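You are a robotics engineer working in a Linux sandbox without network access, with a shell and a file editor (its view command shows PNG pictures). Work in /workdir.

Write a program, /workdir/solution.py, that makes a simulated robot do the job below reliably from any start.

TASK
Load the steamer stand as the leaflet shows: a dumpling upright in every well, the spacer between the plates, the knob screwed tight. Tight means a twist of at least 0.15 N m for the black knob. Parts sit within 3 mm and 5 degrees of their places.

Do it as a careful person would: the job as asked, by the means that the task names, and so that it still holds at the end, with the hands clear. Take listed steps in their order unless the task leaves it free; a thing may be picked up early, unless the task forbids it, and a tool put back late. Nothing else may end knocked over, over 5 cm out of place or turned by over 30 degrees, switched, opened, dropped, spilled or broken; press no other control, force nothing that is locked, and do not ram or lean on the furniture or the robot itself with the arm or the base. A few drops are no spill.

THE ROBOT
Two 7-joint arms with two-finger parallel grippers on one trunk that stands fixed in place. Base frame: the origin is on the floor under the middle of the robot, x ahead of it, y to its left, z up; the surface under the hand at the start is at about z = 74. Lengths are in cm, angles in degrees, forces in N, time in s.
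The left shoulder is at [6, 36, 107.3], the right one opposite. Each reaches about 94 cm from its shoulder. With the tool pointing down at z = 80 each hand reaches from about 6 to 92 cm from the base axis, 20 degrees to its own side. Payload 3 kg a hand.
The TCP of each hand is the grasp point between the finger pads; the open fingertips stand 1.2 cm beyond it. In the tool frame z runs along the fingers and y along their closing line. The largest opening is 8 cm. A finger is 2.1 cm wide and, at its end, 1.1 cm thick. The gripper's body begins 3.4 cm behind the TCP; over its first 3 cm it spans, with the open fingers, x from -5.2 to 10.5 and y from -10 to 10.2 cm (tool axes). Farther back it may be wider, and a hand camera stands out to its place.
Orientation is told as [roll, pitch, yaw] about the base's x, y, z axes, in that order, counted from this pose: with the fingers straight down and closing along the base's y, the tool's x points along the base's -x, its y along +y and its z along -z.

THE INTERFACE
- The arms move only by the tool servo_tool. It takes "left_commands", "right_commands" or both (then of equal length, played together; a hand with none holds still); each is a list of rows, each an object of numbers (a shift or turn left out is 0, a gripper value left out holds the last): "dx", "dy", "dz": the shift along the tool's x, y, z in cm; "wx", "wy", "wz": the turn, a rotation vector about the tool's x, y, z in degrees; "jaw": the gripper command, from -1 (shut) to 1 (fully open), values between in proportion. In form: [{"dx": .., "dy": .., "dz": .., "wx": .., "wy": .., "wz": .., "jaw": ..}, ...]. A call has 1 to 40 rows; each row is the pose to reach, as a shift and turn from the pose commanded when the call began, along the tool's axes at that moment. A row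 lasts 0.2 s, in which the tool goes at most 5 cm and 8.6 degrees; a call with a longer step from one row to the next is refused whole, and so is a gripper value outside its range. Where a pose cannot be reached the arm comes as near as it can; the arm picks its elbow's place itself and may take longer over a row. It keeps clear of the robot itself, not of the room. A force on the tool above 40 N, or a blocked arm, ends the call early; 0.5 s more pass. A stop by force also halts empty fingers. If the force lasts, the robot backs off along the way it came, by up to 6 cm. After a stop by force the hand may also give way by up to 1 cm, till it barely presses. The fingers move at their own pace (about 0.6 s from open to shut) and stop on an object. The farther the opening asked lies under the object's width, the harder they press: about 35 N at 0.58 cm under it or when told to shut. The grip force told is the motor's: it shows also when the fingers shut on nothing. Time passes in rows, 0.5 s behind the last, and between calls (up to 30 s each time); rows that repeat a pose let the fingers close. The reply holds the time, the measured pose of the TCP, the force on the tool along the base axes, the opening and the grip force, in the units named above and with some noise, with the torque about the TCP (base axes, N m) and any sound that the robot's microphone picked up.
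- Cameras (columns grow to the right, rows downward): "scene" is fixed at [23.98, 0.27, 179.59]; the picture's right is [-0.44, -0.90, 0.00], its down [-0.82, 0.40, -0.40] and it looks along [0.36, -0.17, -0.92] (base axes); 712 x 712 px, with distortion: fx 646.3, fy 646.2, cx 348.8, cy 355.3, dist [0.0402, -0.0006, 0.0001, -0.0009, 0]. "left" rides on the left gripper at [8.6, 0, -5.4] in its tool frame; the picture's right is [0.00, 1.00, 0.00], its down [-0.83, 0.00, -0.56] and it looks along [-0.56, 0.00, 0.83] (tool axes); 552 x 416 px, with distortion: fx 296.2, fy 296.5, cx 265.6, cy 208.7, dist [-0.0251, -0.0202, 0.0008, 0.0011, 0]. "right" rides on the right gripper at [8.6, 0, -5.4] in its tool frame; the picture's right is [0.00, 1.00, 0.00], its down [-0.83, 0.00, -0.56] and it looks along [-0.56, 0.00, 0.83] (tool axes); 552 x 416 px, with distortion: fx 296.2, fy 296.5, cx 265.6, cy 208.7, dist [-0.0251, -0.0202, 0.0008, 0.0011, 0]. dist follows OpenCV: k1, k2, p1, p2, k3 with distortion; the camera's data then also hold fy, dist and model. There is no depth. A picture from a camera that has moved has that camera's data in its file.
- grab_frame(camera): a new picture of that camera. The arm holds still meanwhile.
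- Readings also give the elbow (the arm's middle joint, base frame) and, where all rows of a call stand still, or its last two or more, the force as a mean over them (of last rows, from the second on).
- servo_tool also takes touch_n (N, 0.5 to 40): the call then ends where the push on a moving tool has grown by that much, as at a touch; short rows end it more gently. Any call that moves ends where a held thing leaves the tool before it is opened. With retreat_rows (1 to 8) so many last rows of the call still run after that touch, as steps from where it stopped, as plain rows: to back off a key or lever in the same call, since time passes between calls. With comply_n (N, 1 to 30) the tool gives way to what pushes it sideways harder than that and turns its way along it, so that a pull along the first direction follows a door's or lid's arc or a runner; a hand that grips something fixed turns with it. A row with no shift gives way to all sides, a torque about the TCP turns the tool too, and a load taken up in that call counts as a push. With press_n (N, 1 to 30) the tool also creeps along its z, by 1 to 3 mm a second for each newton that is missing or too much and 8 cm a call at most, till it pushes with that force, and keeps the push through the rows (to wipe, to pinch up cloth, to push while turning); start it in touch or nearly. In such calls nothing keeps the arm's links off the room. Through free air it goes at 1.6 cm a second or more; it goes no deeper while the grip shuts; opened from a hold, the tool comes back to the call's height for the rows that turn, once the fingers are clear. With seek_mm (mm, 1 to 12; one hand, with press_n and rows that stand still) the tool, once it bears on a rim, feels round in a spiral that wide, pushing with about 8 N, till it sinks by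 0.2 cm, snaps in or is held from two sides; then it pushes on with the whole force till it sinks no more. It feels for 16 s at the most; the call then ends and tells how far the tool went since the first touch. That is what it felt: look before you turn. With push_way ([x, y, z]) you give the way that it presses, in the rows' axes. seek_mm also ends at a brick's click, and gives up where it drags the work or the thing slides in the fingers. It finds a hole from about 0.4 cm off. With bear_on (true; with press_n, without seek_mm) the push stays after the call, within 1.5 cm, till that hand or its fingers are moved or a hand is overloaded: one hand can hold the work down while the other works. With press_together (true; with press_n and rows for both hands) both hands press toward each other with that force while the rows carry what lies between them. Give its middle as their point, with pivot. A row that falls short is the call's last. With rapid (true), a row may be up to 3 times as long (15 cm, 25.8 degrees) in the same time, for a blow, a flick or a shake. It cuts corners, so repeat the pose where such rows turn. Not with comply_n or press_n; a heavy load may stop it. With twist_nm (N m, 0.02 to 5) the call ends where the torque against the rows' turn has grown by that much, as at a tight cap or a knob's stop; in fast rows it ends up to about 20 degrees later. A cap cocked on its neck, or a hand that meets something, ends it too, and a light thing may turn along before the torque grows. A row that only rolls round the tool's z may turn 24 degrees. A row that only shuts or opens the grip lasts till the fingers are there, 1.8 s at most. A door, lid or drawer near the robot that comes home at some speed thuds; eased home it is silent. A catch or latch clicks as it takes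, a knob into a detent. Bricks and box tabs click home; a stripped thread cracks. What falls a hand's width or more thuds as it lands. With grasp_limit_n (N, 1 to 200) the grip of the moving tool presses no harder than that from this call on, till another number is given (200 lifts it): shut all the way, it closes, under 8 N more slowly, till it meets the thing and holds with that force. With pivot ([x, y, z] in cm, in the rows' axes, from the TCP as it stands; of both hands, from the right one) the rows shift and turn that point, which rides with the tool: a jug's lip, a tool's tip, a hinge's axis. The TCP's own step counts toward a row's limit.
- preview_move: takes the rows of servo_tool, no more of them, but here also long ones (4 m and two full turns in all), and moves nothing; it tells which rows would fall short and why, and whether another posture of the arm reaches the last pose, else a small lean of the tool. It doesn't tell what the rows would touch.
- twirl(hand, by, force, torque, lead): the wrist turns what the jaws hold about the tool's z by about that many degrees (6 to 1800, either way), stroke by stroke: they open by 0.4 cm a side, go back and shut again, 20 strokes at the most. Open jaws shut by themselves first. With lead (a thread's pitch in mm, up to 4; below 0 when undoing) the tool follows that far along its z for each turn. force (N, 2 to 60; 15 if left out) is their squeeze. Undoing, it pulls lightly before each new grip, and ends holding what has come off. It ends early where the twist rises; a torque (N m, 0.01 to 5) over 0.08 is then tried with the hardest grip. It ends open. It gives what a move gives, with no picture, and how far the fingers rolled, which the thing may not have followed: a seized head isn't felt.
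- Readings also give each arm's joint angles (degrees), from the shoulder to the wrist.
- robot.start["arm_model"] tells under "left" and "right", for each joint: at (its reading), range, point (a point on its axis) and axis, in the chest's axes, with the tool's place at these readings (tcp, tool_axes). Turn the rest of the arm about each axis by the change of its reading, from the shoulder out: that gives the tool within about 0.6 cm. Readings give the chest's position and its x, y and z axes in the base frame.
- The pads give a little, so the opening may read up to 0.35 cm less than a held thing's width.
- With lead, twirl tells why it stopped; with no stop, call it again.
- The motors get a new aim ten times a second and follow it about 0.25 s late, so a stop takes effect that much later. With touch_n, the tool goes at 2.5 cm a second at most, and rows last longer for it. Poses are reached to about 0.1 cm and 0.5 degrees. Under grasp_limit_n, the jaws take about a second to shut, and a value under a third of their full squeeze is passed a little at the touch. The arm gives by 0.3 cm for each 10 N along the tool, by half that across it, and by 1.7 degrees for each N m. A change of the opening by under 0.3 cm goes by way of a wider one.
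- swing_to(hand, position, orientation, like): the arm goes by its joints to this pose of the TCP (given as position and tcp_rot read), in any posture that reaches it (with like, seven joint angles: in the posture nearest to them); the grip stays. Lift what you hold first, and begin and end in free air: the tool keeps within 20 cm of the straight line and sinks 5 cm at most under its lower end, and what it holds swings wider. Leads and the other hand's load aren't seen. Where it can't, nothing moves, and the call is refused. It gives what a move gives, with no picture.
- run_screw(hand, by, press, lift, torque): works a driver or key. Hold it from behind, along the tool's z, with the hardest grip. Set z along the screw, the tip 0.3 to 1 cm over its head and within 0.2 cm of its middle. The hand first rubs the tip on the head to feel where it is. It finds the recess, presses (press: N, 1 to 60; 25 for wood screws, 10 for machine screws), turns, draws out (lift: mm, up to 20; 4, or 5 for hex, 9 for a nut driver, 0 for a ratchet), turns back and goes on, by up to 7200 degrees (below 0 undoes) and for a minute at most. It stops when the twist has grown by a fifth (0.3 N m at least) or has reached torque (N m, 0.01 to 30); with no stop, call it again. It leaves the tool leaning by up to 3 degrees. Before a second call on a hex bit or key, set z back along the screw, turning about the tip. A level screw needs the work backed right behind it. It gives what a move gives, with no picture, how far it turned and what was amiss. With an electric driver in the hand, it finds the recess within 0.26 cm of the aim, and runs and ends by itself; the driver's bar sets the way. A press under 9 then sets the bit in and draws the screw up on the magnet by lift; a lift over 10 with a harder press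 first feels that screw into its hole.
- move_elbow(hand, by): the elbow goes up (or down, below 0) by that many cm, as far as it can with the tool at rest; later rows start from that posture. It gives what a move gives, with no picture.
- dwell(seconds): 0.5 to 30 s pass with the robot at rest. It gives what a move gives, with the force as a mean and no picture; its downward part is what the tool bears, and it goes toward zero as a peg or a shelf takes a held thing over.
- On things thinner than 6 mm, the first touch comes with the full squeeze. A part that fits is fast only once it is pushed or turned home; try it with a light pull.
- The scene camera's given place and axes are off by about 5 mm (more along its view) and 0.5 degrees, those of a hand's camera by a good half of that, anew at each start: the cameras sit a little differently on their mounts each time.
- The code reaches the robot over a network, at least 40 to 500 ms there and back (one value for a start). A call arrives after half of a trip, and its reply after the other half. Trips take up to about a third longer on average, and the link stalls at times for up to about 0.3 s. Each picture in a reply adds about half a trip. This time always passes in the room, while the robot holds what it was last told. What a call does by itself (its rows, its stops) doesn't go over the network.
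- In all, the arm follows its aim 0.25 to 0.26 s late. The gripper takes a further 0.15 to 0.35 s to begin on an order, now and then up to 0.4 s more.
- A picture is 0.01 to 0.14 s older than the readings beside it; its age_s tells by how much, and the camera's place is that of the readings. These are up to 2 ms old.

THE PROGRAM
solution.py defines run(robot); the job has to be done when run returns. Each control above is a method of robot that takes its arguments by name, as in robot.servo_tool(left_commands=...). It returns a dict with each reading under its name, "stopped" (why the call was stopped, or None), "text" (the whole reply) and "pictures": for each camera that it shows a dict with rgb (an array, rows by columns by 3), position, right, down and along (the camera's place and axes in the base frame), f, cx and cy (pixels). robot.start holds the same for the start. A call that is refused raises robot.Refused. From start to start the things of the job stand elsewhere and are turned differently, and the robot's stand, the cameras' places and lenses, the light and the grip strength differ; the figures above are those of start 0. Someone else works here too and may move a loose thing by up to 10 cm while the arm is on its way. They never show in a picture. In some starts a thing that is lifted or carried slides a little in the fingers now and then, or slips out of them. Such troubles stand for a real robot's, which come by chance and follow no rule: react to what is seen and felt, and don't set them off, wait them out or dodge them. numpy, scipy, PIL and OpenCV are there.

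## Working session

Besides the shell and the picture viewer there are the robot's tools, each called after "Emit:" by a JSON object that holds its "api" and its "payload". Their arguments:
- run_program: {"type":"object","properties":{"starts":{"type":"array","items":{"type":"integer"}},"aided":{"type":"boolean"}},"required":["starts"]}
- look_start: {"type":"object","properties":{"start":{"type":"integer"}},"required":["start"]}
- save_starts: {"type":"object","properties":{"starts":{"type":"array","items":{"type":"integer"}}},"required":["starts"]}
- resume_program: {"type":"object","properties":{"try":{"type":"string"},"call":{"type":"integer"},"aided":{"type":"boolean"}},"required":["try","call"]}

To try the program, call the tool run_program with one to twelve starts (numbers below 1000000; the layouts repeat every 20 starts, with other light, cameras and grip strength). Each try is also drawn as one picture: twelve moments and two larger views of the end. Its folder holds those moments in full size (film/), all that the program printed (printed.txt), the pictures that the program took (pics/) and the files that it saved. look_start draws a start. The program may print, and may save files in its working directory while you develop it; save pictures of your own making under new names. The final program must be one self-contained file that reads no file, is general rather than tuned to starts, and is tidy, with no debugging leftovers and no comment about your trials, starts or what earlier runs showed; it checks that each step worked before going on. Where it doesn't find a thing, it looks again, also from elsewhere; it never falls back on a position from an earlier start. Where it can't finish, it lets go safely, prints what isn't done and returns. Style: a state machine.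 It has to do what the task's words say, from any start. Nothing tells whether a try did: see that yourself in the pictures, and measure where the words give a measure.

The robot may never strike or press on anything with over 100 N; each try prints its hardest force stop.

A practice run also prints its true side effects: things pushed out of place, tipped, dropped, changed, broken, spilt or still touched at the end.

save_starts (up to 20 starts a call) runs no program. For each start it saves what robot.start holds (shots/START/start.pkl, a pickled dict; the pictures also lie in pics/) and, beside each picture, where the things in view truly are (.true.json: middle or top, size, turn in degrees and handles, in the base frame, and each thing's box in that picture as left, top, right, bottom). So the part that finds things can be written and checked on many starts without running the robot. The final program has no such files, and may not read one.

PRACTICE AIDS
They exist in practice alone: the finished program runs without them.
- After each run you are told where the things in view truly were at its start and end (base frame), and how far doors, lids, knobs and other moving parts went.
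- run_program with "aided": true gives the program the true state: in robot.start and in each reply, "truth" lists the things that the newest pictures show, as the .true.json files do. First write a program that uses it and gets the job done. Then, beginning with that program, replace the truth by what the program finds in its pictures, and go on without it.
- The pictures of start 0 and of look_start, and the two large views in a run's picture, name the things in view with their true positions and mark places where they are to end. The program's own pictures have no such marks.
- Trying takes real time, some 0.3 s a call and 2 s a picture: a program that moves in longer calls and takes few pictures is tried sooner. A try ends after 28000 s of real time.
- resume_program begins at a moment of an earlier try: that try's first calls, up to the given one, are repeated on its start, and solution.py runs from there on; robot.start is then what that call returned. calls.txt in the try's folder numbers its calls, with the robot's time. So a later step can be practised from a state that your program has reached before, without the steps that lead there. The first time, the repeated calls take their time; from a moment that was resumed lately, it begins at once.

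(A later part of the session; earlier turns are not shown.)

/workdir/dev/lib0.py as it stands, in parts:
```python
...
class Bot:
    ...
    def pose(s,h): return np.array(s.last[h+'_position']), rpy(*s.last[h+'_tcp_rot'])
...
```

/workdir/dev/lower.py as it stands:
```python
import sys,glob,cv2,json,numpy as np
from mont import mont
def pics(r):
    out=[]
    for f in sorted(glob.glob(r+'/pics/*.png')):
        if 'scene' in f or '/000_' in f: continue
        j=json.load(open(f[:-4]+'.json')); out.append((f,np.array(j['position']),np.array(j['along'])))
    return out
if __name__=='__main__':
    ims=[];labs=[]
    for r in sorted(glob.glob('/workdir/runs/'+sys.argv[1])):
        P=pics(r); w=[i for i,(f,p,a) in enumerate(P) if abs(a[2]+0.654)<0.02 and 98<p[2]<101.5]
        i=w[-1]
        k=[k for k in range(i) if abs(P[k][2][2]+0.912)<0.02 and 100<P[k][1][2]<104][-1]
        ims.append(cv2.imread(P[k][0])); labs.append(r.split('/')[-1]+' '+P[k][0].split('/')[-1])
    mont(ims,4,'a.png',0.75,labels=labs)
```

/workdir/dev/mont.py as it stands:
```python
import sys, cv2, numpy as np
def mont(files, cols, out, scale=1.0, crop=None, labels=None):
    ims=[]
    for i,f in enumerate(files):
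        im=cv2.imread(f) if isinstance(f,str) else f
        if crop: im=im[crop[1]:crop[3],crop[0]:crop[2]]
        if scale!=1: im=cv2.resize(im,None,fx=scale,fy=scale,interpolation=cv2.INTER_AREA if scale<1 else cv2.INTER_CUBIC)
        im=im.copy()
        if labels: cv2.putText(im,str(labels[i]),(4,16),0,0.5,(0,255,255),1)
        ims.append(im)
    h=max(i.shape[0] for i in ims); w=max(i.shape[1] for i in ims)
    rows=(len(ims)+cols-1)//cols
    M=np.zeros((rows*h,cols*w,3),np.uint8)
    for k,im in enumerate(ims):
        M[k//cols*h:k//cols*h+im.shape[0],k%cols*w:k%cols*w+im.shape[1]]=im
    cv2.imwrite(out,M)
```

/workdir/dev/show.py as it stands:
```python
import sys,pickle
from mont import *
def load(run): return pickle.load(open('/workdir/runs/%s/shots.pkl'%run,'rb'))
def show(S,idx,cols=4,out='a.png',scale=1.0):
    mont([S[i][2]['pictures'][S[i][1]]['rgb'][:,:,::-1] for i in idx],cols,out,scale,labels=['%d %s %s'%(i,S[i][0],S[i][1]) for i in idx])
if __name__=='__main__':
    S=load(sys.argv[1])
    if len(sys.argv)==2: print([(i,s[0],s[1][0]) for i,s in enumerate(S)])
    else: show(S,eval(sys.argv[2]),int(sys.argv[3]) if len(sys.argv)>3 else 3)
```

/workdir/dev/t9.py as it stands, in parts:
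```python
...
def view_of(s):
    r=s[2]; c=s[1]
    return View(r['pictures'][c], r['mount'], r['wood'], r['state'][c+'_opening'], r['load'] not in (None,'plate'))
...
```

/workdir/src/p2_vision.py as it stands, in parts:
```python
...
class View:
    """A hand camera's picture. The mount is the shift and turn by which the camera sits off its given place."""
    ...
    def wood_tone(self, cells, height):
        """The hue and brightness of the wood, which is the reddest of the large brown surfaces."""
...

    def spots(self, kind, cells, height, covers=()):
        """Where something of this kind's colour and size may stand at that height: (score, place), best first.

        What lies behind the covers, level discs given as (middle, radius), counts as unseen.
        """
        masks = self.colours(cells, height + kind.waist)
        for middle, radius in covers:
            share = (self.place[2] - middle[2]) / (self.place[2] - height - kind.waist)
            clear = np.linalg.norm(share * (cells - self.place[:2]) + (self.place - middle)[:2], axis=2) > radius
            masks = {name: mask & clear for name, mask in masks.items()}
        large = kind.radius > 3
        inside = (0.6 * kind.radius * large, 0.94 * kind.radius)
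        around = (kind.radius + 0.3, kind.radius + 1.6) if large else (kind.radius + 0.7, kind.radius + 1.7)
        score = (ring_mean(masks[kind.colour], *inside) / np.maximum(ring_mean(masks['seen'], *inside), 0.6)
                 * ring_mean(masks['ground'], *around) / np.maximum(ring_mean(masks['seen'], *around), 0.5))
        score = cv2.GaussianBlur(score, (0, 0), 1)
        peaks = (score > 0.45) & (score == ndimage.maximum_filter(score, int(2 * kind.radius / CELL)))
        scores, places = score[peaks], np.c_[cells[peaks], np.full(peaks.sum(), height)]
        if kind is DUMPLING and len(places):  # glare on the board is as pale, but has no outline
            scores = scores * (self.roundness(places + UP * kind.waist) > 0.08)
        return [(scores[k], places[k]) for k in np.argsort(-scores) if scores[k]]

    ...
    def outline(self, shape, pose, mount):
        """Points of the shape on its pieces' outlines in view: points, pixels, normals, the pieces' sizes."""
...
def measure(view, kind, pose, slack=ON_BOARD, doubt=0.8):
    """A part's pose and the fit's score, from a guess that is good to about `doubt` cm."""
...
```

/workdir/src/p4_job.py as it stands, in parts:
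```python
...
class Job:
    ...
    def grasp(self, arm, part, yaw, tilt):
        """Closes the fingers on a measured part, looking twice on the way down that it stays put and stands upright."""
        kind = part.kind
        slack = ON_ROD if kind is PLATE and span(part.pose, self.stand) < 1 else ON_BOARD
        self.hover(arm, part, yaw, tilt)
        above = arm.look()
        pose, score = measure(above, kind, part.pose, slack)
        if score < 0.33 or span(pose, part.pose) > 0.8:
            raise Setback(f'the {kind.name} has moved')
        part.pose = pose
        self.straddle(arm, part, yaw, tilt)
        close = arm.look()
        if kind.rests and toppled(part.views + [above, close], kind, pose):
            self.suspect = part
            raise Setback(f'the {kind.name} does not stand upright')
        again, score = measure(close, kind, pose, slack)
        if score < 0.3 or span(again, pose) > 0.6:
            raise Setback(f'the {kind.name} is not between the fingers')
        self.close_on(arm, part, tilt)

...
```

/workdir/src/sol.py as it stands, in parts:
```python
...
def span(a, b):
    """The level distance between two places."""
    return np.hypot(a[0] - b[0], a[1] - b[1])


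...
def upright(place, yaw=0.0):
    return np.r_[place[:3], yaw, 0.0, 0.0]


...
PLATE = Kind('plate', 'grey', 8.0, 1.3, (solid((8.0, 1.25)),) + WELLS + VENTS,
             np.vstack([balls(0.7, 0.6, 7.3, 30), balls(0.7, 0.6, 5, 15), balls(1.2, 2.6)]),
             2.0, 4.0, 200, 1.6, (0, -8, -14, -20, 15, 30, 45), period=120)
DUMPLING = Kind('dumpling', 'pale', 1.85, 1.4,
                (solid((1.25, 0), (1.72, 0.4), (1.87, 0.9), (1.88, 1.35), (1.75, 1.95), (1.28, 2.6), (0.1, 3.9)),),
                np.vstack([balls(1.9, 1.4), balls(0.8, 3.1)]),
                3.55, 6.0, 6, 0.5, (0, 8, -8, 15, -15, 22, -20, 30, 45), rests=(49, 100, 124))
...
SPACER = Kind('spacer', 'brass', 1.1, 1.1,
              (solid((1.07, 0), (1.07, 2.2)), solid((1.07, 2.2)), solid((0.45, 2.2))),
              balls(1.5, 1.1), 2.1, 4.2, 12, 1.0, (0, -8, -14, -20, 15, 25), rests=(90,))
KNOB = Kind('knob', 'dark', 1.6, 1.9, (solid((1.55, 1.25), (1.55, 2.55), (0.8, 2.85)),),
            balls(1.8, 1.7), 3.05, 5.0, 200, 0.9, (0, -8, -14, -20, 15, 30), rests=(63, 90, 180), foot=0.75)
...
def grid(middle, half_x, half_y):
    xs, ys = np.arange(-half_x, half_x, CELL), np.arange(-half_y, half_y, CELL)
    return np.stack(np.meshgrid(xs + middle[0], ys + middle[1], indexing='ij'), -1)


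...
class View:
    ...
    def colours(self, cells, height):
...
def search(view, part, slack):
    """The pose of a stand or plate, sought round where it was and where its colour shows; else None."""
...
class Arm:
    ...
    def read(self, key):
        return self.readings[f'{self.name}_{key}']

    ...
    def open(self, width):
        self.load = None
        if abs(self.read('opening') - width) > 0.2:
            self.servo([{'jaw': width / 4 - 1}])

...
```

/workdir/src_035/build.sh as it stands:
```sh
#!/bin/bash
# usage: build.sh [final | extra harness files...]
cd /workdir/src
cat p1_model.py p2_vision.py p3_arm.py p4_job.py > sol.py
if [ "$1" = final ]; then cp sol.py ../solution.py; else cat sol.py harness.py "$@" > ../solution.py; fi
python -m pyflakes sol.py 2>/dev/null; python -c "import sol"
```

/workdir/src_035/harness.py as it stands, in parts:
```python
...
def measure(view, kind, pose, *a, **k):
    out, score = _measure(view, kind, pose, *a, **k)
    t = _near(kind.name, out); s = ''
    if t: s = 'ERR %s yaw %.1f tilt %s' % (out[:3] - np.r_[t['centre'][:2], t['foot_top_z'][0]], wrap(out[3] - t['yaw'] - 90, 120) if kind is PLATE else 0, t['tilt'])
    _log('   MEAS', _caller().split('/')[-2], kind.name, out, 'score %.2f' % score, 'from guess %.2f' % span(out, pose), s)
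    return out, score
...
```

View /workdir/dev/a.png

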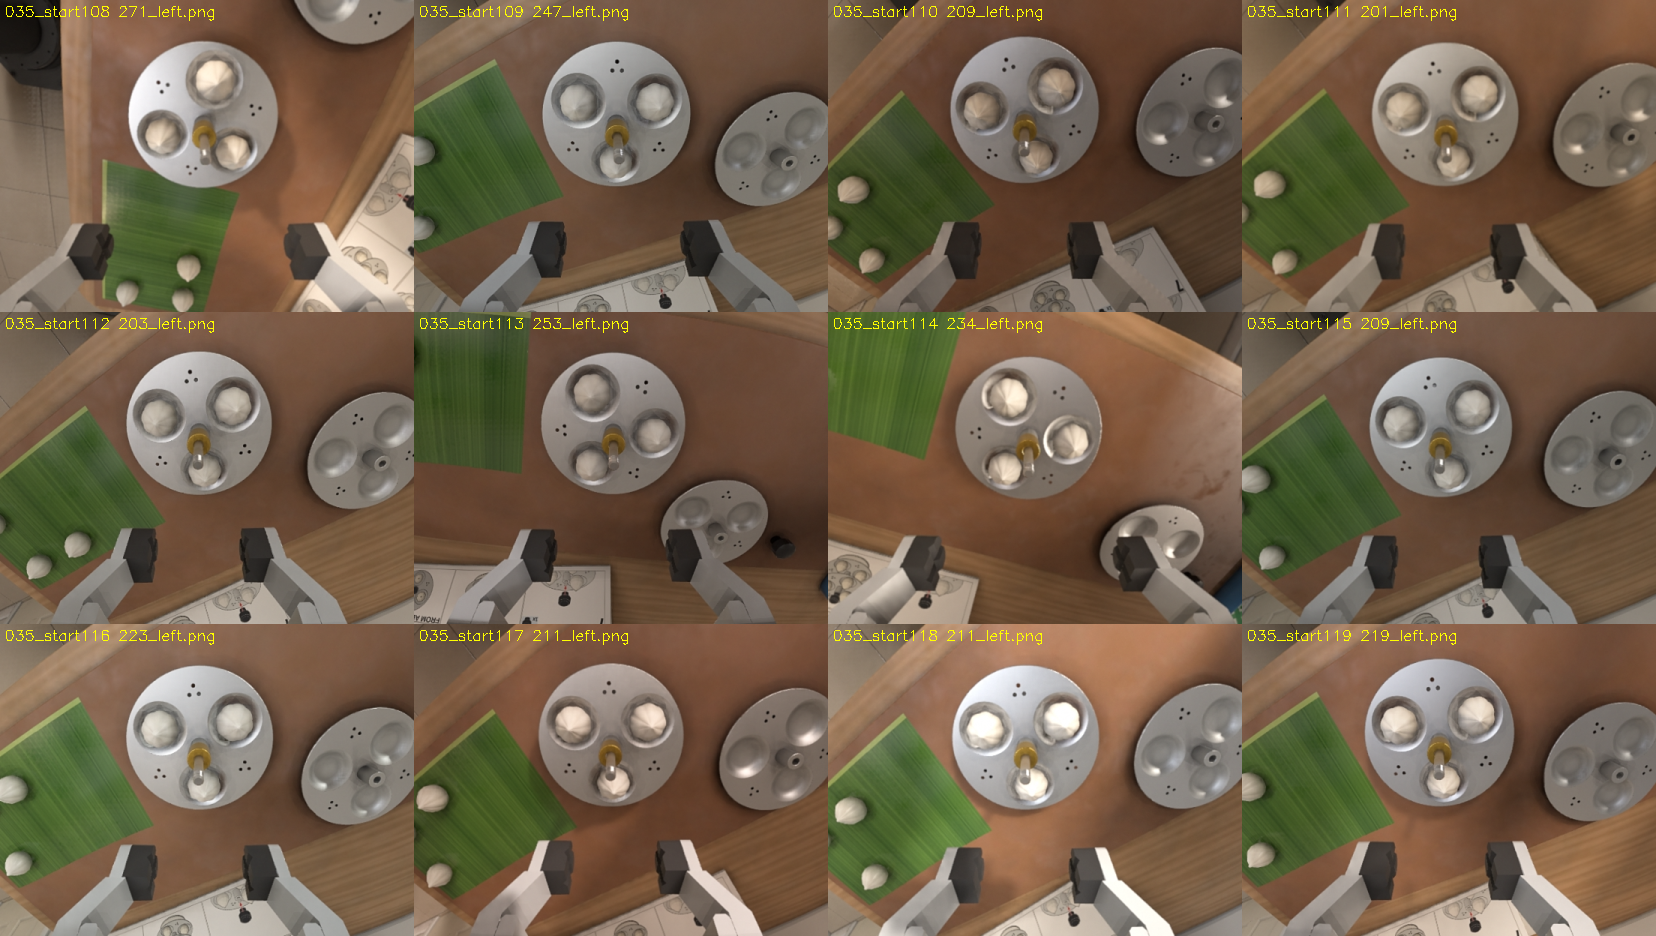

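View /workdir/dev/b.png

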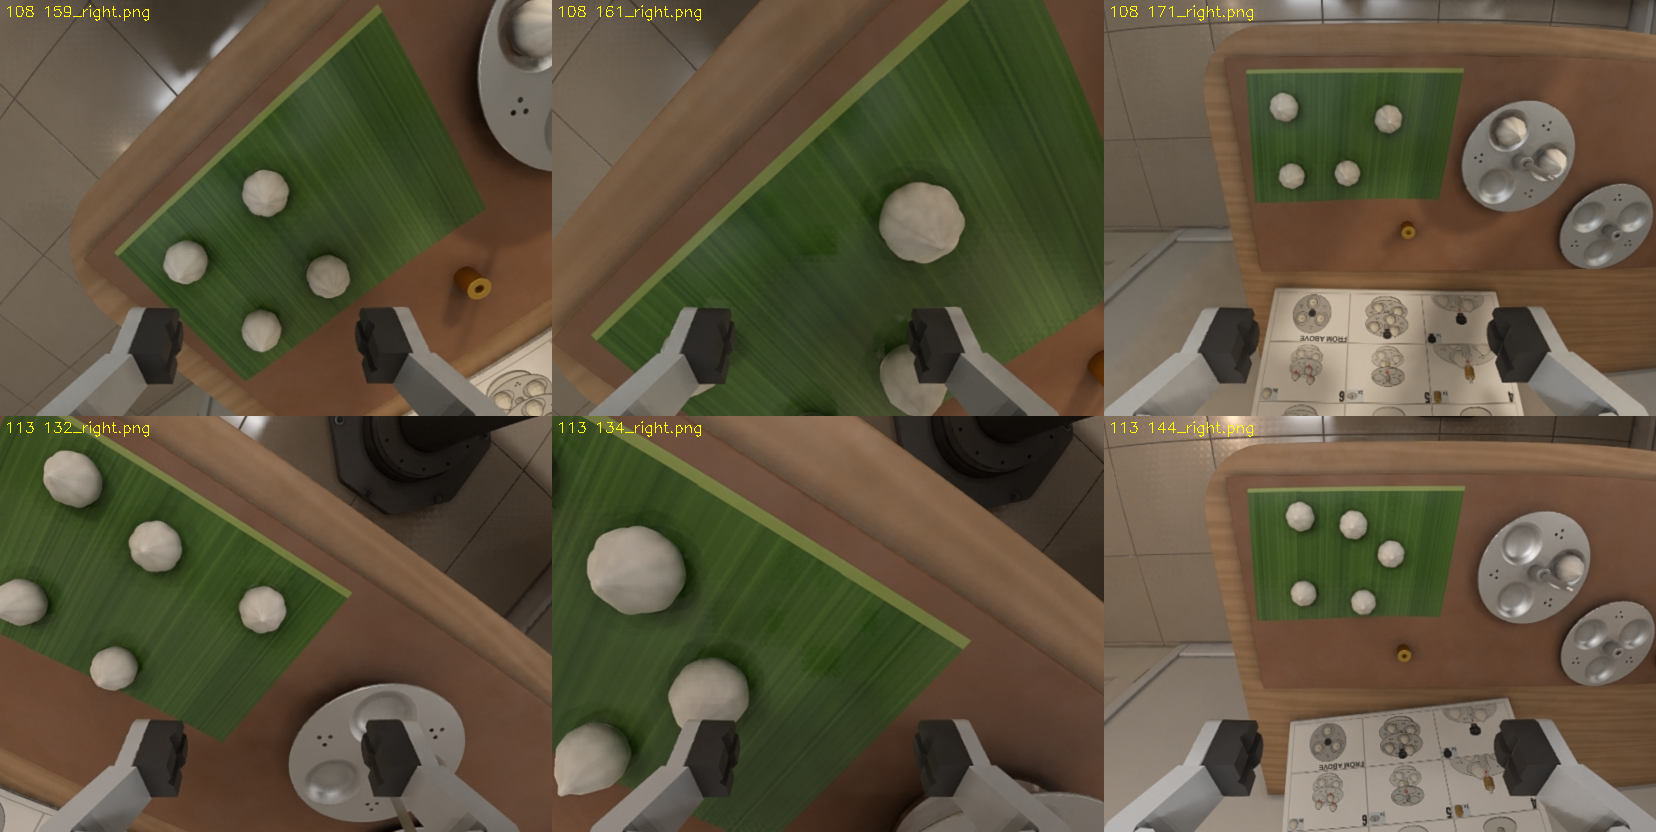

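```bash
cd /workdir/dev; cat t9.py | head -20; cat > t42.py <<'E'
import sys,glob,re,collections; sys.path.insert(0,'/workdir/src')
from sol import *
from t9 import view_of
from show import load
K={'dumpling':DUMPLING,'spacer':SPACER,'knob':KNOB,'plate':PLATE}
D=collections.defaultdict(list)
for r in sorted(glob.glob('../runs/03[0-4]_*')):
    run=r.split('/')[-1]
    try: S=load(run)
    except Exception: continue
    pic=None
    for l in open(r+'/log.txt'):
        m=re.search(r'PIC (\d+)',l)
        if m: pic=int(m[1])
        m=re.search(r'MEAS grasp (\w+) \[([^\]]*)\] score ([\d.]+) from guess ([\d.]+) ERR \[([^\]]*)\].*tilt (\d+)',l)
        if m:
            kind=K[m[1]]; pose=np.array(m[2].split(),float); e=np.array(m[5].split(),float)
            v=view_of(S[pic]); v.wood=S[pic][2]['wood']
            c=v.colours(grid(pose,kind.radius/2,kind.radius/2),pose[2]+kind.waist)
            share=c['ground'].mean()
            cls='gone' if np.hypot(*e[:2])>2 else 'lying' if int(m[6])>15 else 'ok'
            D[m[1],cls].append((round(float(share),2),float(m[3]),run[:3]+'/'+run[9:],pic))
for k,v in sorted(D.items()):
    v.sort(); print(k,len(v),v if k[1]=='gone' else v[-5:], 'min score',min(x[1] for x in v))
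E
python t42.py
```

```text
import sys,glob,time,pickle; sys.path.insert(0,'../src')
from sol import *
from show import load
np.set_printoptions(precision=2,suppress=True,linewidth=200)
def view_of(s):
    r=s[2]; c=s[1]
    return View(r['pictures'][c], r['mount'], r['wood'], r['state'][c+'_opening'], r['load'] not in (None,'plate'))
def lying(lean):
    p=Rotation.from_euler('y',lean,degrees=True).apply(DUMPLING.shape[0]-1.4*UP)
    return (p-UP*p[:,2].min(),)
def resid(views,shape,pose):
    out=[]
    for v in views:
        scale=v.lens['f']/np.linalg.norm(pose[:3]+UP*1.4-v.place)
        pts,pix,nor,size=v.outline(shape,pose,v.mount)
        e,w=v.edges(pix,nor,np.full(len(pix),max(0.5*scale,3)))
        m=abs(((e-pix)*nor).sum(1))/scale
        out.append(np.mean(np.where(w>0.2,np.minimum(m,0.4),0.4)**2)**.5)
    return np.array(out)
if __name__=='__main__':
('dumpling', 'gone') 7 [(1.0, 0.02, '031/19', 94), (1.0, 0.22, '032/40', 37), (1.0, 0.28, '034/58', 40), (1.0, 0.43, '034/52', 28), (1.0, 0.49, '034/52', 27), (1.0, 0.59, '031/24', 66), (1.0, 0.75, '031/24', 67)] min score 0.02
('dumpling', 'lying') 93 [(0.0, 0.96, '031/30', 50), (0.0, 0.96, '031/36', 101), (0.0, 0.96, '032/50', 74), (0.0, 1.0, '031/23', 59), (0.0, 1.0, '031/36', 52)] min score 0.4
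('dumpling', 'ok') 427 [(0.0, 1.0, '034/64', 32), (0.0, 1.0, '034/64', 40), (0.0, 1.0, '034/64', 67), (0.0, 1.0, '034/64', 68), (0.33, 0.81, '032/41', 28)] min score 0.47
('knob', 'ok') 54 [(0.02, 0.8, '034/53', 96), (0.02, 0.88, '032/40', 87), (0.02, 0.91, '034/52', 85), (0.02, 0.92, '032/50', 114), (0.04, 0.81, '032/49', 74)] min score 0.73
('plate', 'gone') 1 [(0.72, 0.12, '034/54', 52)] min score 0.12
('plate', 'ok') 122 [(0.0, 1.0, '034/57', 21), (0.0, 1.0, '034/57', 22), (0.0, 1.0, '034/58', 20), (0.0, 1.0, '034/59', 19), (0.0, 1.0, '034/59', 20)] min score 0.63
('spacer', 'ok') 54 [(0.0, 1.0, '031/23', 152), (0.0, 1.0, '031/36', 304), (0.0, 1.0, '032/42', 43), (0.0, 1.0, '032/51', 44), (0.0, 1.0, '034/52', 56)] min score 0.86
```

```bash
cd /workdir/dev; python - <<'E'
from lower import *
P=pics('/workdir/runs/035_start110')
s=[i for i in range(6,len(P)) if P[i][1][2]>116 and P[i-1][1][2]<116]
print(s,len(P))
idx=[s[0]-1,s[0]+1,s[1]-1,s[1]+1,s[2]-1,s[2]+1,s[3]-1,s[3]+1,s[-1]-1,s[-1]+1,s[-1]+2,s[-1]+3]
mont([cv2.imread(P[k][0]) for k in idx],4,'c.png',0.75,labels=[P[k][0].split('/')[-1] for k in idx])
E
```

```text
[59, 63, 73, 95, 103, 111, 119] 151
```

View /workdir/dev/c.png

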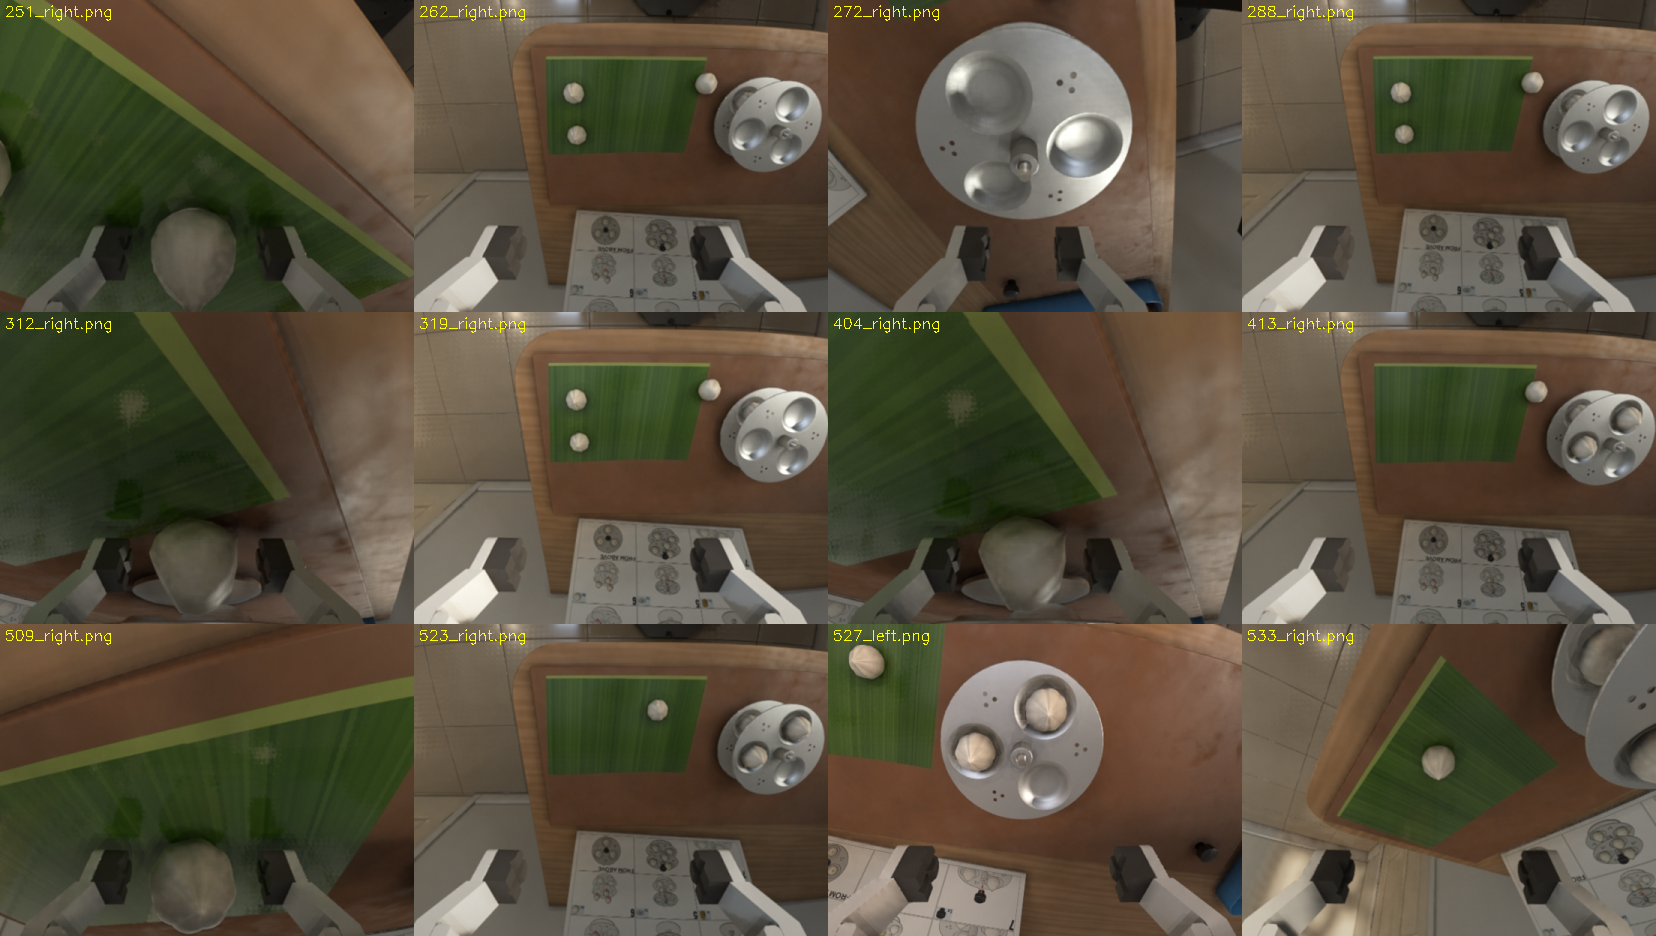

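```bash
cd /workdir/src; python - <<'E'
p=open('p2_vision.py').read()
a="""    def spots(self, kind, cells, height, covers=()):
"""
b="""    def is_bare(self, kind, pose):
        \"\"\"Whether board or leaf shows where this part should be.\"\"\"
        cells = grid(pose, kind.radius / 2, kind.radius / 2)
        return self.colours(cells, pose[2] + kind.waist)['ground'].mean() > 0.6

"""+a
assert p.count(a)==1; open('p2_vision.py','w').write(p.replace(a,b))
p=open('p4_job.py').read()
a="""        if score < 0.33 or span(pose, part.pose) > 0.8:
"""
b="""        # The leaf's streaks can pass for a faint outline.
        if score < (0.8 if above.is_bare(kind, pose) else 0.33) or span(pose, part.pose) > 0.8:
"""
assert p.count(a)==1; open('p4_job.py','w').write(p.replace(a,b))
E
./build.sh final; cp -r /workdir/src /workdir/src_036; cd ../dev; python - <<'E'
import sys,json; sys.path.insert(0,'/workdir/src')
from sol import *
from lower import pics
def view(f,wood,op):
    j=json.load(open(f[:-4]+'.json')); j['rgb']=cv2.imread(f)[:,:,::-1]; return View(j,np.zeros(6),wood,op,False)
for n,pic,before,at in ((108,'161','159',(60,-28.5)),(113,'134','132',(50,-19))):
    r='/workdir/runs/035_start%d'%n
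    f0=[f for f,_,_ in pics(r) if 'right' in f][0]
    wood=view(f0,None,8).wood_tone(grid((67,0),42,68),74.5)
    for k in (before,pic):
        v=view(r+'/pics/%s_right.png'%k,wood,6); pose,score=measure(v,DUMPLING,upright(np.r_[at,75.]))
        print(n,k,'score %.2f'%score,'bare',v.is_bare(DUMPLING,pose),'shift %.2f'%span(pose,at))
E
awk 'length>120' ../solution.py
```

```text
108 159 score 1.00 bare False shift 0.36
108 161 score 0.43 bare True shift 0.20
113 132 score 1.00 bare False shift 0.26
113 134 score 0.47 bare True shift 0.58
```

Emit:
{"api": "run_program", "payload": {"starts": [200,201,202,203,204,205,206,207,208,213,214,217], "aided": false}}

```text
start 200: the program ran to its end; ended at 747 s after 407 calls; force stops 0; side effects: none; picture: runs/036_start200/film.png
truly, at the start (base frame, cm): steamer stand middle [55.6, -8.6, 81.4], turned -89.0 degrees; steamer plate middle [68.8, 8.6, 76.8], turned -89.0 degrees; rice dumpling middle [48.2, -25.3, 76.9], turned -134.0 degrees; rice dumpling middle [49.9, -34.2, 76.9], turned -52.0 degrees; rice dumpling middle [50.3, -45.1, 76.9], turned 175.0 degrees; steamer plate middle [52.2, 18.4, 76.8], turned -89.0 degrees; rice dumpling middle [59.8, -24.5, 76.9], turned -89.0 degrees; rice dumpling middle [61.8, -35.9, 76.9], turned -5.0 degrees; rice dumpling middle [60.0, -43.5, 76.9], turned -15.0 degrees; brass spacer middle [71.8, -24.4, 76.1], turned -89.0 degrees; black knob middle [71.1, 26.6, 76.4], turned -89.0 degrees; brown board middle [60.5, -8.5, 74.5], turned -89.0 degrees
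truly, at the end (base frame, cm): steamer stand middle [55.8, -9.0, 81.4], turned -98.0 degrees; steamer plate middle [55.8, -8.9, 84.8], turned 170.0 degrees; rice dumpling middle [51.4, -10.6, 79.5], turned 22.0 degrees; rice dumpling middle [59.3, -11.9, 79.5], turned -84.0 degrees; rice dumpling middle [60.2, -7.4, 85.3], turned 167.0 degrees; steamer plate middle [55.8, -9.0, 79.0], turned -10.0 degrees; rice dumpling middle [52.3, -5.9, 85.3], turned -58.0 degrees; rice dumpling middle [55.0, -13.5, 85.3], turned -21.0 degrees; black knob middle [55.8, -9.0, 88.0], turned -149.0 degrees; orange t-shirt middle [53.8, 51.2, 77.8]; blue plastic basin middle [64.5, 50.7, 76.5], turned -90.0 degrees; checked towel middle [74.3, 51.5, 76.9]
dumplings: the dumpling slipped out of the fingers
The steamer stand is loaded and its knob is tight.

start 201: the program ran to its end; ended at 724 s after 359 calls; force stops 0; side effects: none; picture: runs/036_start201/film.png
truly, at the start (base frame, cm): steamer stand middle [61.0, 2.0, 81.4], turned -90.0 degrees; steamer plate middle [74.5, 19.0, 76.8], turned -90.0 degrees; rice dumpling middle [53.1, -12.2, 76.9], turned 6.0 degrees; rice dumpling middle [53.8, -21.8, 76.9], turned -133.0 degrees; rice dumpling middle [53.1, -30.9, 76.9], turned 37.0 degrees; steamer plate middle [58.0, 29.0, 76.8], turned -90.0 degrees; rice dumpling middle [65.0, -14.0, 76.9], turned -90.0 degrees; rice dumpling middle [64.7, -21.8, 76.9], turned 121.0 degrees; rice dumpling middle [65.0, -33.0, 76.9], turned -16.0 degrees; brass spacer middle [77.0, -14.0, 76.1], turned -90.0 degrees; black knob middle [77.0, 37.0, 76.4], turned -90.0 degrees; brown board middle [66.0, 2.0, 74.5], turned -90.0 degrees
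truly, at the end (base frame, cm): steamer stand middle [61.1, 2.2, 81.4], turned -91.0 degrees; steamer plate middle [61.1, 2.2, 84.8], turned -56.0 degrees; rice dumpling middle [60.8, 6.9, 79.5], turned 96.0 degrees; rice dumpling middle [57.0, 4.2, 85.3], turned -162.0 degrees; rice dumpling middle [61.3, -2.3, 85.3], turned 50.0 degrees; steamer plate middle [61.1, 2.2, 79.0], turned 4.0 degrees; rice dumpling middle [57.3, -0.5, 79.5], turned 34.0 degrees; rice dumpling middle [65.3, 0.2, 79.5], turned 117.0 degrees; rice dumpling middle [64.8, 4.8, 85.3], turned -15.0 degrees; brass spacer middle [61.1, 2.2, 81.9], turned -83.0 degrees; black knob middle [61.1, 2.2, 88.0], turned -109.0 degrees; orange t-shirt middle [58.8, 61.2, 77.8]; blue plastic basin middle [69.5, 60.7, 76.5], turned -90.0 degrees; checked towel middle [79.3, 61.5, 76.9]
The steamer stand is loaded and its knob is tight.

start 202: the program ran to its end; ended at 1063 s after 557 calls; force stops 0; side effects: none; picture: runs/036_start202/film.png
truly, at the start (base frame, cm): steamer stand middle [66.2, 7.3, 81.4], turned -90.0 degrees; steamer plate middle [79.6, 24.4, 76.8], turned -90.0 degrees; rice dumpling middle [60.3, -8.7, 76.9], turned -90.0 degrees; rice dumpling middle [60.3, -18.2, 76.9], turned -53.0 degrees; rice dumpling middle [60.4, -27.7, 76.9], turned -16.0 degrees; steamer plate middle [63.1, 34.3, 76.8], turned -90.0 degrees; rice dumpling middle [68.9, -7.3, 76.9], turned 145.0 degrees; rice dumpling middle [70.3, -18.2, 76.9], turned -53.0 degrees; rice dumpling middle [70.4, -27.7, 76.9], turned -16.0 degrees; brass spacer middle [80.0, -7.1, 76.1], turned -8.0 degrees; black knob middle [80.8, 37.5, 76.4], turned 52.0 degrees; brown board middle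 [71.2, 7.3, 74.5], turned -90.0 degrees
truly, at the end (base frame, cm): steamer stand middle [66.5, 7.6, 81.4], turned -95.0 degrees; steamer plate middle [66.5, 7.6, 84.8], turned -59.0 degrees; rice dumpling middle [62.7, 5.2, 79.5], turned 65.0 degrees; rice dumpling middle [70.6, 5.4, 79.5], turned -113.0 degrees; rice dumpling middle [66.7, 3.0, 85.3], turned 72.0 degrees; steamer plate middle [66.5, 7.6, 79.0], turned 1.0 degrees; rice dumpling middle [70.6, 10.0, 85.3], turned -146.0 degrees; rice dumpling middle [62.6, 9.9, 85.3], turned 41.0 degrees; black knob middle [66.5, 7.6, 88.0], turned 65.0 degrees; orange t-shirt middle [63.8, 66.2, 77.8]; blue plastic basin middle [74.5, 65.7, 76.5], turned -90.0 degrees
dumplings: the dumpling slipped out of the fingers
dumplings: the dumpling slipped out of the fingers
dumplings: the dumpling does not stand upright
dumplings: the dumpling does not stand upright
The steamer stand is loaded and its knob is tight.

start 203: the program ran to its end; ended at 735 s after 378 calls; force stops 0; side effects: none; picture: runs/036_start203/film.png
truly, at the start (base frame, cm): steamer stand middle [56.0, -3.0, 81.4], turned -90.0 degrees; steamer plate middle [69.5, 14.0, 76.8], turned -90.0 degrees; rice dumpling middle [50.0, -19.0, 76.9], turned -90.0 degrees; rice dumpling middle [50.0, -28.5, 76.9], turned -53.0 degrees; rice dumpling middle [50.0, -38.0, 76.9], turned -16.0 degrees; steamer plate middle [53.0, 24.0, 76.8], turned -90.0 degrees; rice dumpling middle [60.0, -19.0, 76.9], turned -90.0 degrees; rice dumpling middle [60.0, -28.5, 76.9], turned -53.0 degrees; rice dumpling middle [60.0, -38.0, 76.9], turned -16.0 degrees; brass spacer middle [72.0, -19.0, 76.1], turned -90.0 degrees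; black knob middle [72.0, 32.0, 76.4], turned -90.0 degrees; brown board middle [61.0, -3.0, 74.5], turned -90.0 degrees
truly, at the end (base frame, cm): steamer stand middle [55.7, -3.1, 81.4], turned -89.0 degrees; steamer plate middle [55.7, -3.1, 84.8], turned -55.0 degrees; rice dumpling middle [52.0, -5.8, 79.5], turned 73.0 degrees; rice dumpling middle [51.5, -1.0, 85.3], turned -85.0 degrees; rice dumpling middle [59.6, -0.4, 85.3], turned -10.0 degrees; steamer plate middle [55.8, -3.1, 79.0], turned 6.0 degrees; rice dumpling middle [55.3, 1.5, 79.5], turned 31.0 degrees; rice dumpling middle [60.1, -5.0, 79.5], turned -60.0 degrees; rice dumpling middle [56.1, -7.6, 85.3], turned 5.0 degrees; black knob middle [55.7, -3.1, 88.0], turned -110.0 degrees; orange t-shirt middle [53.8, 56.2, 77.8]; blue plastic basin middle [64.5, 55.7, 76.5], turned -90.0 degrees; checked towel middle [74.3, 56.5, 76.9]
The steamer stand is loaded and its knob is tight.

start 204: the program ran to its end; ended at 979 s after 475 calls; force stops 0; side effects: none; picture: runs/036_start204/film.png
truly, at the start (base frame, cm): steamer stand middle [71.7, 1.9, 81.4], turned -90.0 degrees; steamer plate middle [85.1, 18.9, 76.8], turned -90.0 degrees; rice dumpling middle [65.7, -14.1, 76.9], turned -90.0 degrees; rice dumpling middle [65.4, -25.5, 76.9], turned 130.0 degrees; rice dumpling middle [65.8, -33.1, 76.9], turned -16.0 degrees; steamer plate middle [68.6, 28.9, 76.8], turned -90.0 degrees; rice dumpling middle [75.7, -14.1, 76.9], turned -90.0 degrees; rice dumpling middle [75.8, -23.6, 76.9], turned -53.0 degrees; rice dumpling middle [75.8, -33.1, 76.9], turned -16.0 degrees; brass spacer middle [87.7, -14.1, 76.1], turned -90.0 degrees; black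 knob middle [86.3, 34.1, 76.4], turned -111.0 degrees; brown board middle [76.7, 1.9, 74.5], turned -90.0 degrees
truly, at the end (base frame, cm): steamer stand middle [71.8, 1.9, 81.4], turned -93.0 degrees; steamer plate middle [71.8, 1.8, 84.8], turned -64.0 degrees; rice dumpling middle [67.7, -0.2, 79.5], turned 67.0 degrees; rice dumpling middle [68.1, 4.4, 85.3], turned -176.0 degrees; rice dumpling middle [75.9, 3.8, 85.3], turned 8.0 degrees; steamer plate middle [71.8, 1.9, 79.0], turned -124.0 degrees; rice dumpling middle [75.6, -0.7, 79.5], turned -59.0 degrees; rice dumpling middle [71.5, -2.6, 85.3], turned 75.0 degrees; black knob middle [71.8, 1.9, 88.0], turned -89.0 degrees; orange t-shirt middle [68.8, 61.2, 77.8]; blue plastic basin middle [79.5, 60.7, 76.5], turned -90.0 degrees; checked towel middle [89.3, 61.5, 76.9]
spacer: no hand can get at the spacer
upper_plate: the plate has moved
dumplings: the dumpling slipped out of the fingers
knob: the knob had to be brought to a better place first
The steamer stand is loaded and its knob is tight.

start 205: the program ran to its end; ended at 760 s after 400 calls; force stops 0; side effects: none; picture: runs/036_start205/film.png
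truly, at the start (base frame, cm): steamer stand middle [66.6, 5.8, 81.4], turned -137.0 degrees; steamer plate middle [81.4, 23.7, 76.8], turned 4.0 degrees; rice dumpling middle [60.0, -9.0, 76.9], turned -90.0 degrees; rice dumpling middle [60.0, -18.5, 76.9], turned -53.0 degrees; rice dumpling middle [60.0, -28.0, 76.9], turned -16.0 degrees; steamer plate middle [63.0, 34.0, 76.8], turned -90.0 degrees; rice dumpling middle [70.0, -9.0, 76.9], turned -90.0 degrees; rice dumpling middle [70.0, -16.9, 76.9], turned -30.0 degrees; rice dumpling middle [70.0, -28.0, 76.9], turned -16.0 degrees; brass spacer middle [81.0, -7.1, 76.1], turned 76.0 degrees; black knob middle [80.9, 41.8, 76.4], turned -15.0 degrees; brown board middle [71.0, 7.0, 74.5], turned -90.0 degrees
truly, at the end (base frame, cm): steamer plate middle [66.1, 6.4, 84.8], turned -60.0 degrees; rice dumpling middle [62.2, 3.8, 79.5], turned 35.0 degrees; rice dumpling middle [62.1, 8.7, 85.3], turned 1.0 degrees; rice dumpling middle [70.1, 8.7, 85.3], turned -36.0 degrees; steamer plate middle [66.1, 6.4, 79.0], turned 3.0 degrees; rice dumpling middle [66.2, 1.8, 85.3], turned -7.0 degrees; black knob middle [66.1, 6.4, 88.0], turned -27.0 degrees; orange t-shirt middle [63.8, 66.2, 77.8]; blue plastic basin middle [74.5, 65.7, 76.5], turned -90.0 degrees; checked towel middle [84.3, 66.5, 76.9]
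dumplings: the dumpling slipped out of the fingers
The steamer stand is loaded and its knob is tight.

start 206: the program ran to its end; ended at 661 s after 355 calls; force stops 0; side effects: none; picture: runs/036_start206/film.png
truly, at the start (base frame, cm): steamer stand middle [61.2, 7.7, 81.4], turned -90.0 degrees; steamer plate middle [74.7, 24.7, 76.8], turned -90.0 degrees; rice dumpling middle [55.2, -8.3, 76.9], turned -90.0 degrees; rice dumpling middle [56.3, -17.4, 76.9], turned -57.0 degrees; rice dumpling middle [55.2, -27.3, 76.9], turned -16.0 degrees; steamer plate middle [58.2, 34.7, 76.8], turned -90.0 degrees; rice dumpling middle [65.2, -8.3, 76.9], turned -90.0 degrees; rice dumpling middle [65.2, -17.8, 76.9], turned -53.0 degrees; rice dumpling middle [66.3, -26.2, 76.9], turned 33.0 degrees; brass spacer middle [78.8, -7.1, 76.1], turned -120.0 degrees; black knob middle [77.9, 37.6, 76.4], turned 104.0 degrees; brown board middle [66.2, 7.7, 74.5], turned -90.0 degrees
truly, at the end (base frame, cm): steamer plate middle [61.7, 7.9, 84.8], turned -58.0 degrees; rice dumpling middle [57.8, 5.4, 79.5], turned 71.0 degrees; rice dumpling middle [65.6, 10.4, 85.3], turned -25.0 degrees; steamer plate middle [61.7, 7.9, 79.0], turned 2.0 degrees; rice dumpling middle [57.7, 10.1, 85.3], turned -95.0 degrees; rice dumpling middle [61.8, 3.4, 85.3], turned 42.0 degrees; black knob middle [61.6, 7.9, 88.0], turned 174.0 degrees; orange t-shirt middle [58.8, 66.2, 77.8]; blue plastic basin middle [69.5, 65.7, 76.5], turned -90.0 degrees; checked towel middle [79.3, 66.5, 76.9]
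The steamer stand is loaded and its knob is tight.

start 207: the program ran to its end; ended at 919 s after 468 calls; force stops 0; side effects: none; picture: runs/036_start207/film.png
truly, at the start (base frame, cm): steamer stand middle [62.9, 5.0, 81.4], turned -118.0 degrees; steamer plate middle [74.5, 24.0, 76.8], turned -90.0 degrees; rice dumpling middle [55.0, -9.0, 76.9], turned -90.0 degrees; rice dumpling middle [55.0, -18.5, 76.9], turned -53.0 degrees; rice dumpling middle [55.3, -26.5, 76.9], turned 151.0 degrees; steamer plate middle [58.0, 34.0, 76.8], turned -90.0 degrees; rice dumpling middle [65.0, -9.0, 76.9], turned -90.0 degrees; rice dumpling middle [65.0, -18.5, 76.9], turned -53.0 degrees; rice dumpling middle [66.1, -27.1, 76.9], turned 82.0 degrees; brass spacer middle [77.0, -9.0, 76.1], turned -90.0 degrees; black knob middle [77.0, 42.0, 76.4], turned -90.0 degrees; brown board middle [66.0, 7.0, 74.5], turned -90.0 degrees
truly, at the end (base frame, cm): steamer stand middle [63.5, 4.9, 81.4], turned -125.0 degrees; steamer plate middle [63.6, 5.0, 84.8], turned 178.0 degrees; rice dumpling middle [59.5, 2.7, 79.5], turned 180.0 degrees; rice dumpling middle [59.7, 7.4, 85.3], turned -31.0 degrees; rice dumpling middle [67.6, 7.1, 85.3], turned 152.0 degrees; steamer plate middle [63.6, 4.9, 79.0], turned -2.0 degrees; rice dumpling middle [67.5, 2.5, 79.5], turned -74.0 degrees; rice dumpling middle [63.5, 0.4, 85.3], turned 112.0 degrees; black knob middle [63.5, 4.9, 88.0], turned -177.0 degrees; orange t-shirt middle [58.8, 66.2, 77.8]; blue plastic basin middle [69.5, 65.7, 76.5], turned -90.0 degrees
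upper_plate: the plate slipped out of the fingers
recover: the left hand did not get through: stopped in row 1 (left hand): the held thing left the tool; the commanded pose is now the measured one
dumplings: the dumpling slipped out of the fingers
dumplings: the dumpling slipped out of the fingers
The steamer stand is loaded and its knob is tight.

start 208: the program ran to its end; ended at 763 s after 394 calls; force stops 0; side effects: none; picture: runs/036_start208/film.png
truly, at the start (base frame, cm): steamer stand middle [67.0, -4.9, 81.4], turned 162.0 degrees; steamer plate middle [79.5, 14.0, 76.8], turned -90.0 degrees; rice dumpling middle [61.1, -19.2, 76.9], turned -36.0 degrees; rice dumpling middle [60.0, -28.5, 76.9], turned -53.0 degrees; rice dumpling middle [60.0, -38.0, 76.9], turned -16.0 degrees; steamer plate middle [63.0, 24.0, 76.8], turned -90.0 degrees; rice dumpling middle [70.0, -19.0, 76.9], turned -90.0 degrees; rice dumpling middle [69.6, -29.5, 76.9], turned -20.0 degrees; rice dumpling middle [70.0, -38.0, 76.9], turned -16.0 degrees; brass spacer middle [79.4, -19.9, 76.1], turned -31.0 degrees; black knob middle [80.4, 29.3, 76.4], turned 171.0 degrees; brown board middle [71.0, -3.0, 74.5], turned -90.0 degrees
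truly, at the end (base frame, cm): steamer stand middle [67.5, -3.8, 81.4], turned 160.0 degrees; steamer plate middle [67.6, -3.8, 84.8], turned 175.0 degrees; rice dumpling middle [63.4, -5.7, 79.5], turned 113.0 degrees; rice dumpling middle [71.7, -1.9, 85.3], turned -18.0 degrees; steamer plate middle [67.5, -3.8, 79.0], turned 115.0 degrees; rice dumpling middle [63.9, -1.2, 85.3], turned -77.0 degrees; rice dumpling middle [67.1, -8.4, 85.3], turned -11.0 degrees; black knob middle [67.5, -3.8, 88.0], turned -164.0 degrees; orange t-shirt middle [63.9, 56.2, 77.8]; blue plastic basin middle [74.5, 55.7, 76.5], turned -90.0 degrees
spacer: the spacer has moved
The steamer stand is loaded and its knob is tight.

start 213: the program ran to its end; ended at 1078 s after 570 calls; force stops 0; side effects: none; picture: runs/036_start213/film.png
truly, at the start (base frame, cm): steamer stand middle [56.0, -3.0, 81.4], turned -90.0 degrees; steamer plate middle [69.5, 14.0, 76.8], turned -90.0 degrees; rice dumpling middle [50.0, -19.0, 76.9], turned -90.0 degrees; rice dumpling middle [50.0, -28.5, 76.9], turned -53.0 degrees; rice dumpling middle [48.8, -35.8, 76.9], turned -30.0 degrees; steamer plate middle [53.0, 24.0, 76.8], turned -90.0 degrees; rice dumpling middle [60.0, -19.0, 76.9], turned -90.0 degrees; rice dumpling middle [61.4, -27.3, 76.9], turned 97.0 degrees; rice dumpling middle [59.9, -36.4, 76.9], turned -129.0 degrees; brass spacer middle [70.5, -20.7, 76.1], turned 106.0 degrees; black knob middle [71.9, 26.1, 76.4], turned 128.0 degrees; brown board middle [61.0, -3.0, 74.5], turned -90.0 degrees
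truly, at the end (base frame, cm): steamer stand middle [56.3, -2.9, 81.4], turned -92.0 degrees; steamer plate middle [56.3, -2.9, 84.8], turned -58.0 degrees; rice dumpling middle [52.4, -5.2, 79.5], turned 149.0 degrees; rice dumpling middle [52.2, -0.7, 85.3], turned -38.0 degrees; rice dumpling middle [60.2, -0.6, 85.3], turned 1.0 degrees; steamer plate middle [56.3, -2.9, 79.0], turned 2.0 degrees; rice dumpling middle [56.1, 1.7, 79.5], turned -43.0 degrees; rice dumpling middle [60.4, -5.1, 79.5], turned 95.0 degrees; rice dumpling middle [56.6, -7.5, 85.3], turned -35.0 degrees; brass spacer middle [56.3, -2.9, 81.9], turned 83.0 degrees; black knob middle [56.3, -2.9, 88.0], turned -159.0 degrees; orange t-shirt middle [53.8, 56.2, 77.8]; blue plastic basin middle [64.5, 55.7, 76.5], turned -90.0 degrees; checked towel middle [74.3, 56.5, 76.9]
dumplings: the dumpling slipped out of the fingers
dumplings: the dumpling slipped out of the fingers
dumplings: the dumpling does not stand upright
spacer: the spacer slipped out of the fingers
dumplings: the dumpling slipped out of the fingers
dumplings: the dumpling slipped out of the fingers
The steamer stand is loaded and its knob is tight.

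start 214: the program ran to its end; ended at 808 s after 391 calls; force stops 0; side effects: none; picture: runs/036_start214/film.png
truly, at the start (base frame, cm): steamer stand middle [55.1, 11.9, 81.4], turned -90.0 degrees; steamer plate middle [68.6, 28.9, 76.8], turned -90.0 degrees; rice dumpling middle [49.2, -4.1, 76.9], turned -90.0 degrees; rice dumpling middle [49.2, -13.6, 76.9], turned -53.0 degrees; rice dumpling middle [48.0, -20.9, 76.9], turned -88.0 degrees; steamer plate middle [51.2, 37.3, 76.8], turned 90.0 degrees; rice dumpling middle [58.0, -2.5, 76.9], turned 69.0 degrees; rice dumpling middle [57.7, -15.3, 76.9], turned 29.0 degrees; rice dumpling middle [57.3, -21.9, 76.9], turned 121.0 degrees; brass spacer middle [71.2, -4.1, 76.1], turned -90.0 degrees; black knob middle [71.1, 46.9, 76.4], turned -90.0 degrees; brown board middle [60.1, 11.9, 74.5], turned -90.0 degrees
truly, at the end (base frame, cm): steamer plate middle [55.0, 12.6, 84.8], turned -63.0 degrees; rice dumpling middle [50.8, 10.4, 79.5], turned 62.0 degrees; rice dumpling middle [54.8, 8.0, 85.3], turned -74.0 degrees; steamer plate middle [54.9, 12.6, 79.0], turned 118.0 degrees; rice dumpling middle [51.0, 15.2, 85.3], turned -22.0 degrees; rice dumpling middle [59.2, 14.8, 85.3], turned 102.0 degrees; black knob middle [54.9, 12.6, 88.0], turned -169.0 degrees; orange t-shirt middle [53.8, 71.2, 77.8]; blue plastic basin middle [64.5, 70.7, 76.5], turned -90.0 degrees
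The steamer stand is loaded and its knob is tight.

start 217: the program ran to its end; ended at 871 s after 391 calls; force stops 0; side effects: none; picture: runs/036_start217/film.png
truly, at the start (base frame, cm): steamer stand middle [65.9, -3.4, 81.4], turned -90.0 degrees; steamer plate middle [79.4, 13.6, 76.8], turned -90.0 degrees; rice dumpling middle [58.9, -17.8, 76.9], turned 29.0 degrees; rice dumpling middle [58.8, -28.6, 76.9], turned -67.0 degrees; rice dumpling middle [59.8, -38.3, 76.9], turned -16.0 degrees; steamer plate middle [62.9, 23.6, 76.8], turned -90.0 degrees; rice dumpling middle [70.2, -18.4, 76.9], turned 6.0 degrees; rice dumpling middle [69.8, -28.9, 76.9], turned -53.0 degrees; rice dumpling middle [68.7, -40.1, 76.9], turned -105.0 degrees; brass spacer middle [81.8, -19.4, 76.1], turned -90.0 degrees; black knob middle [82.3, 28.8, 76.4], turned -105.0 degrees; brown board middle [70.9, -3.4, 74.5], turned -90.0 degrees
truly, at the end (base frame, cm): steamer plate middle [66.7, -3.4, 84.8], turned -69.0 degrees; rice dumpling middle [62.4, -5.1, 79.5], turned 173.0 degrees; rice dumpling middle [63.1, -0.5, 85.3], turned -120.0 degrees; rice dumpling middle [66.1, -7.9, 85.3], turned -6.0 degrees; steamer plate middle [66.6, -3.4, 79.0], turned -128.0 degrees; rice dumpling middle [71.0, -1.7, 85.3], turned -113.0 degrees; black knob middle [66.6, -3.4, 88.0], turned -86.0 degrees; orange t-shirt middle [63.9, 56.2, 77.8]; blue plastic basin middle [74.5, 55.7, 76.5], turned -90.0 degrees; checked towel middle [84.3, 56.5, 76.9]
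dumplings: the fingers did not close on the dumpling
The steamer stand is loaded and its knob is tight.
```

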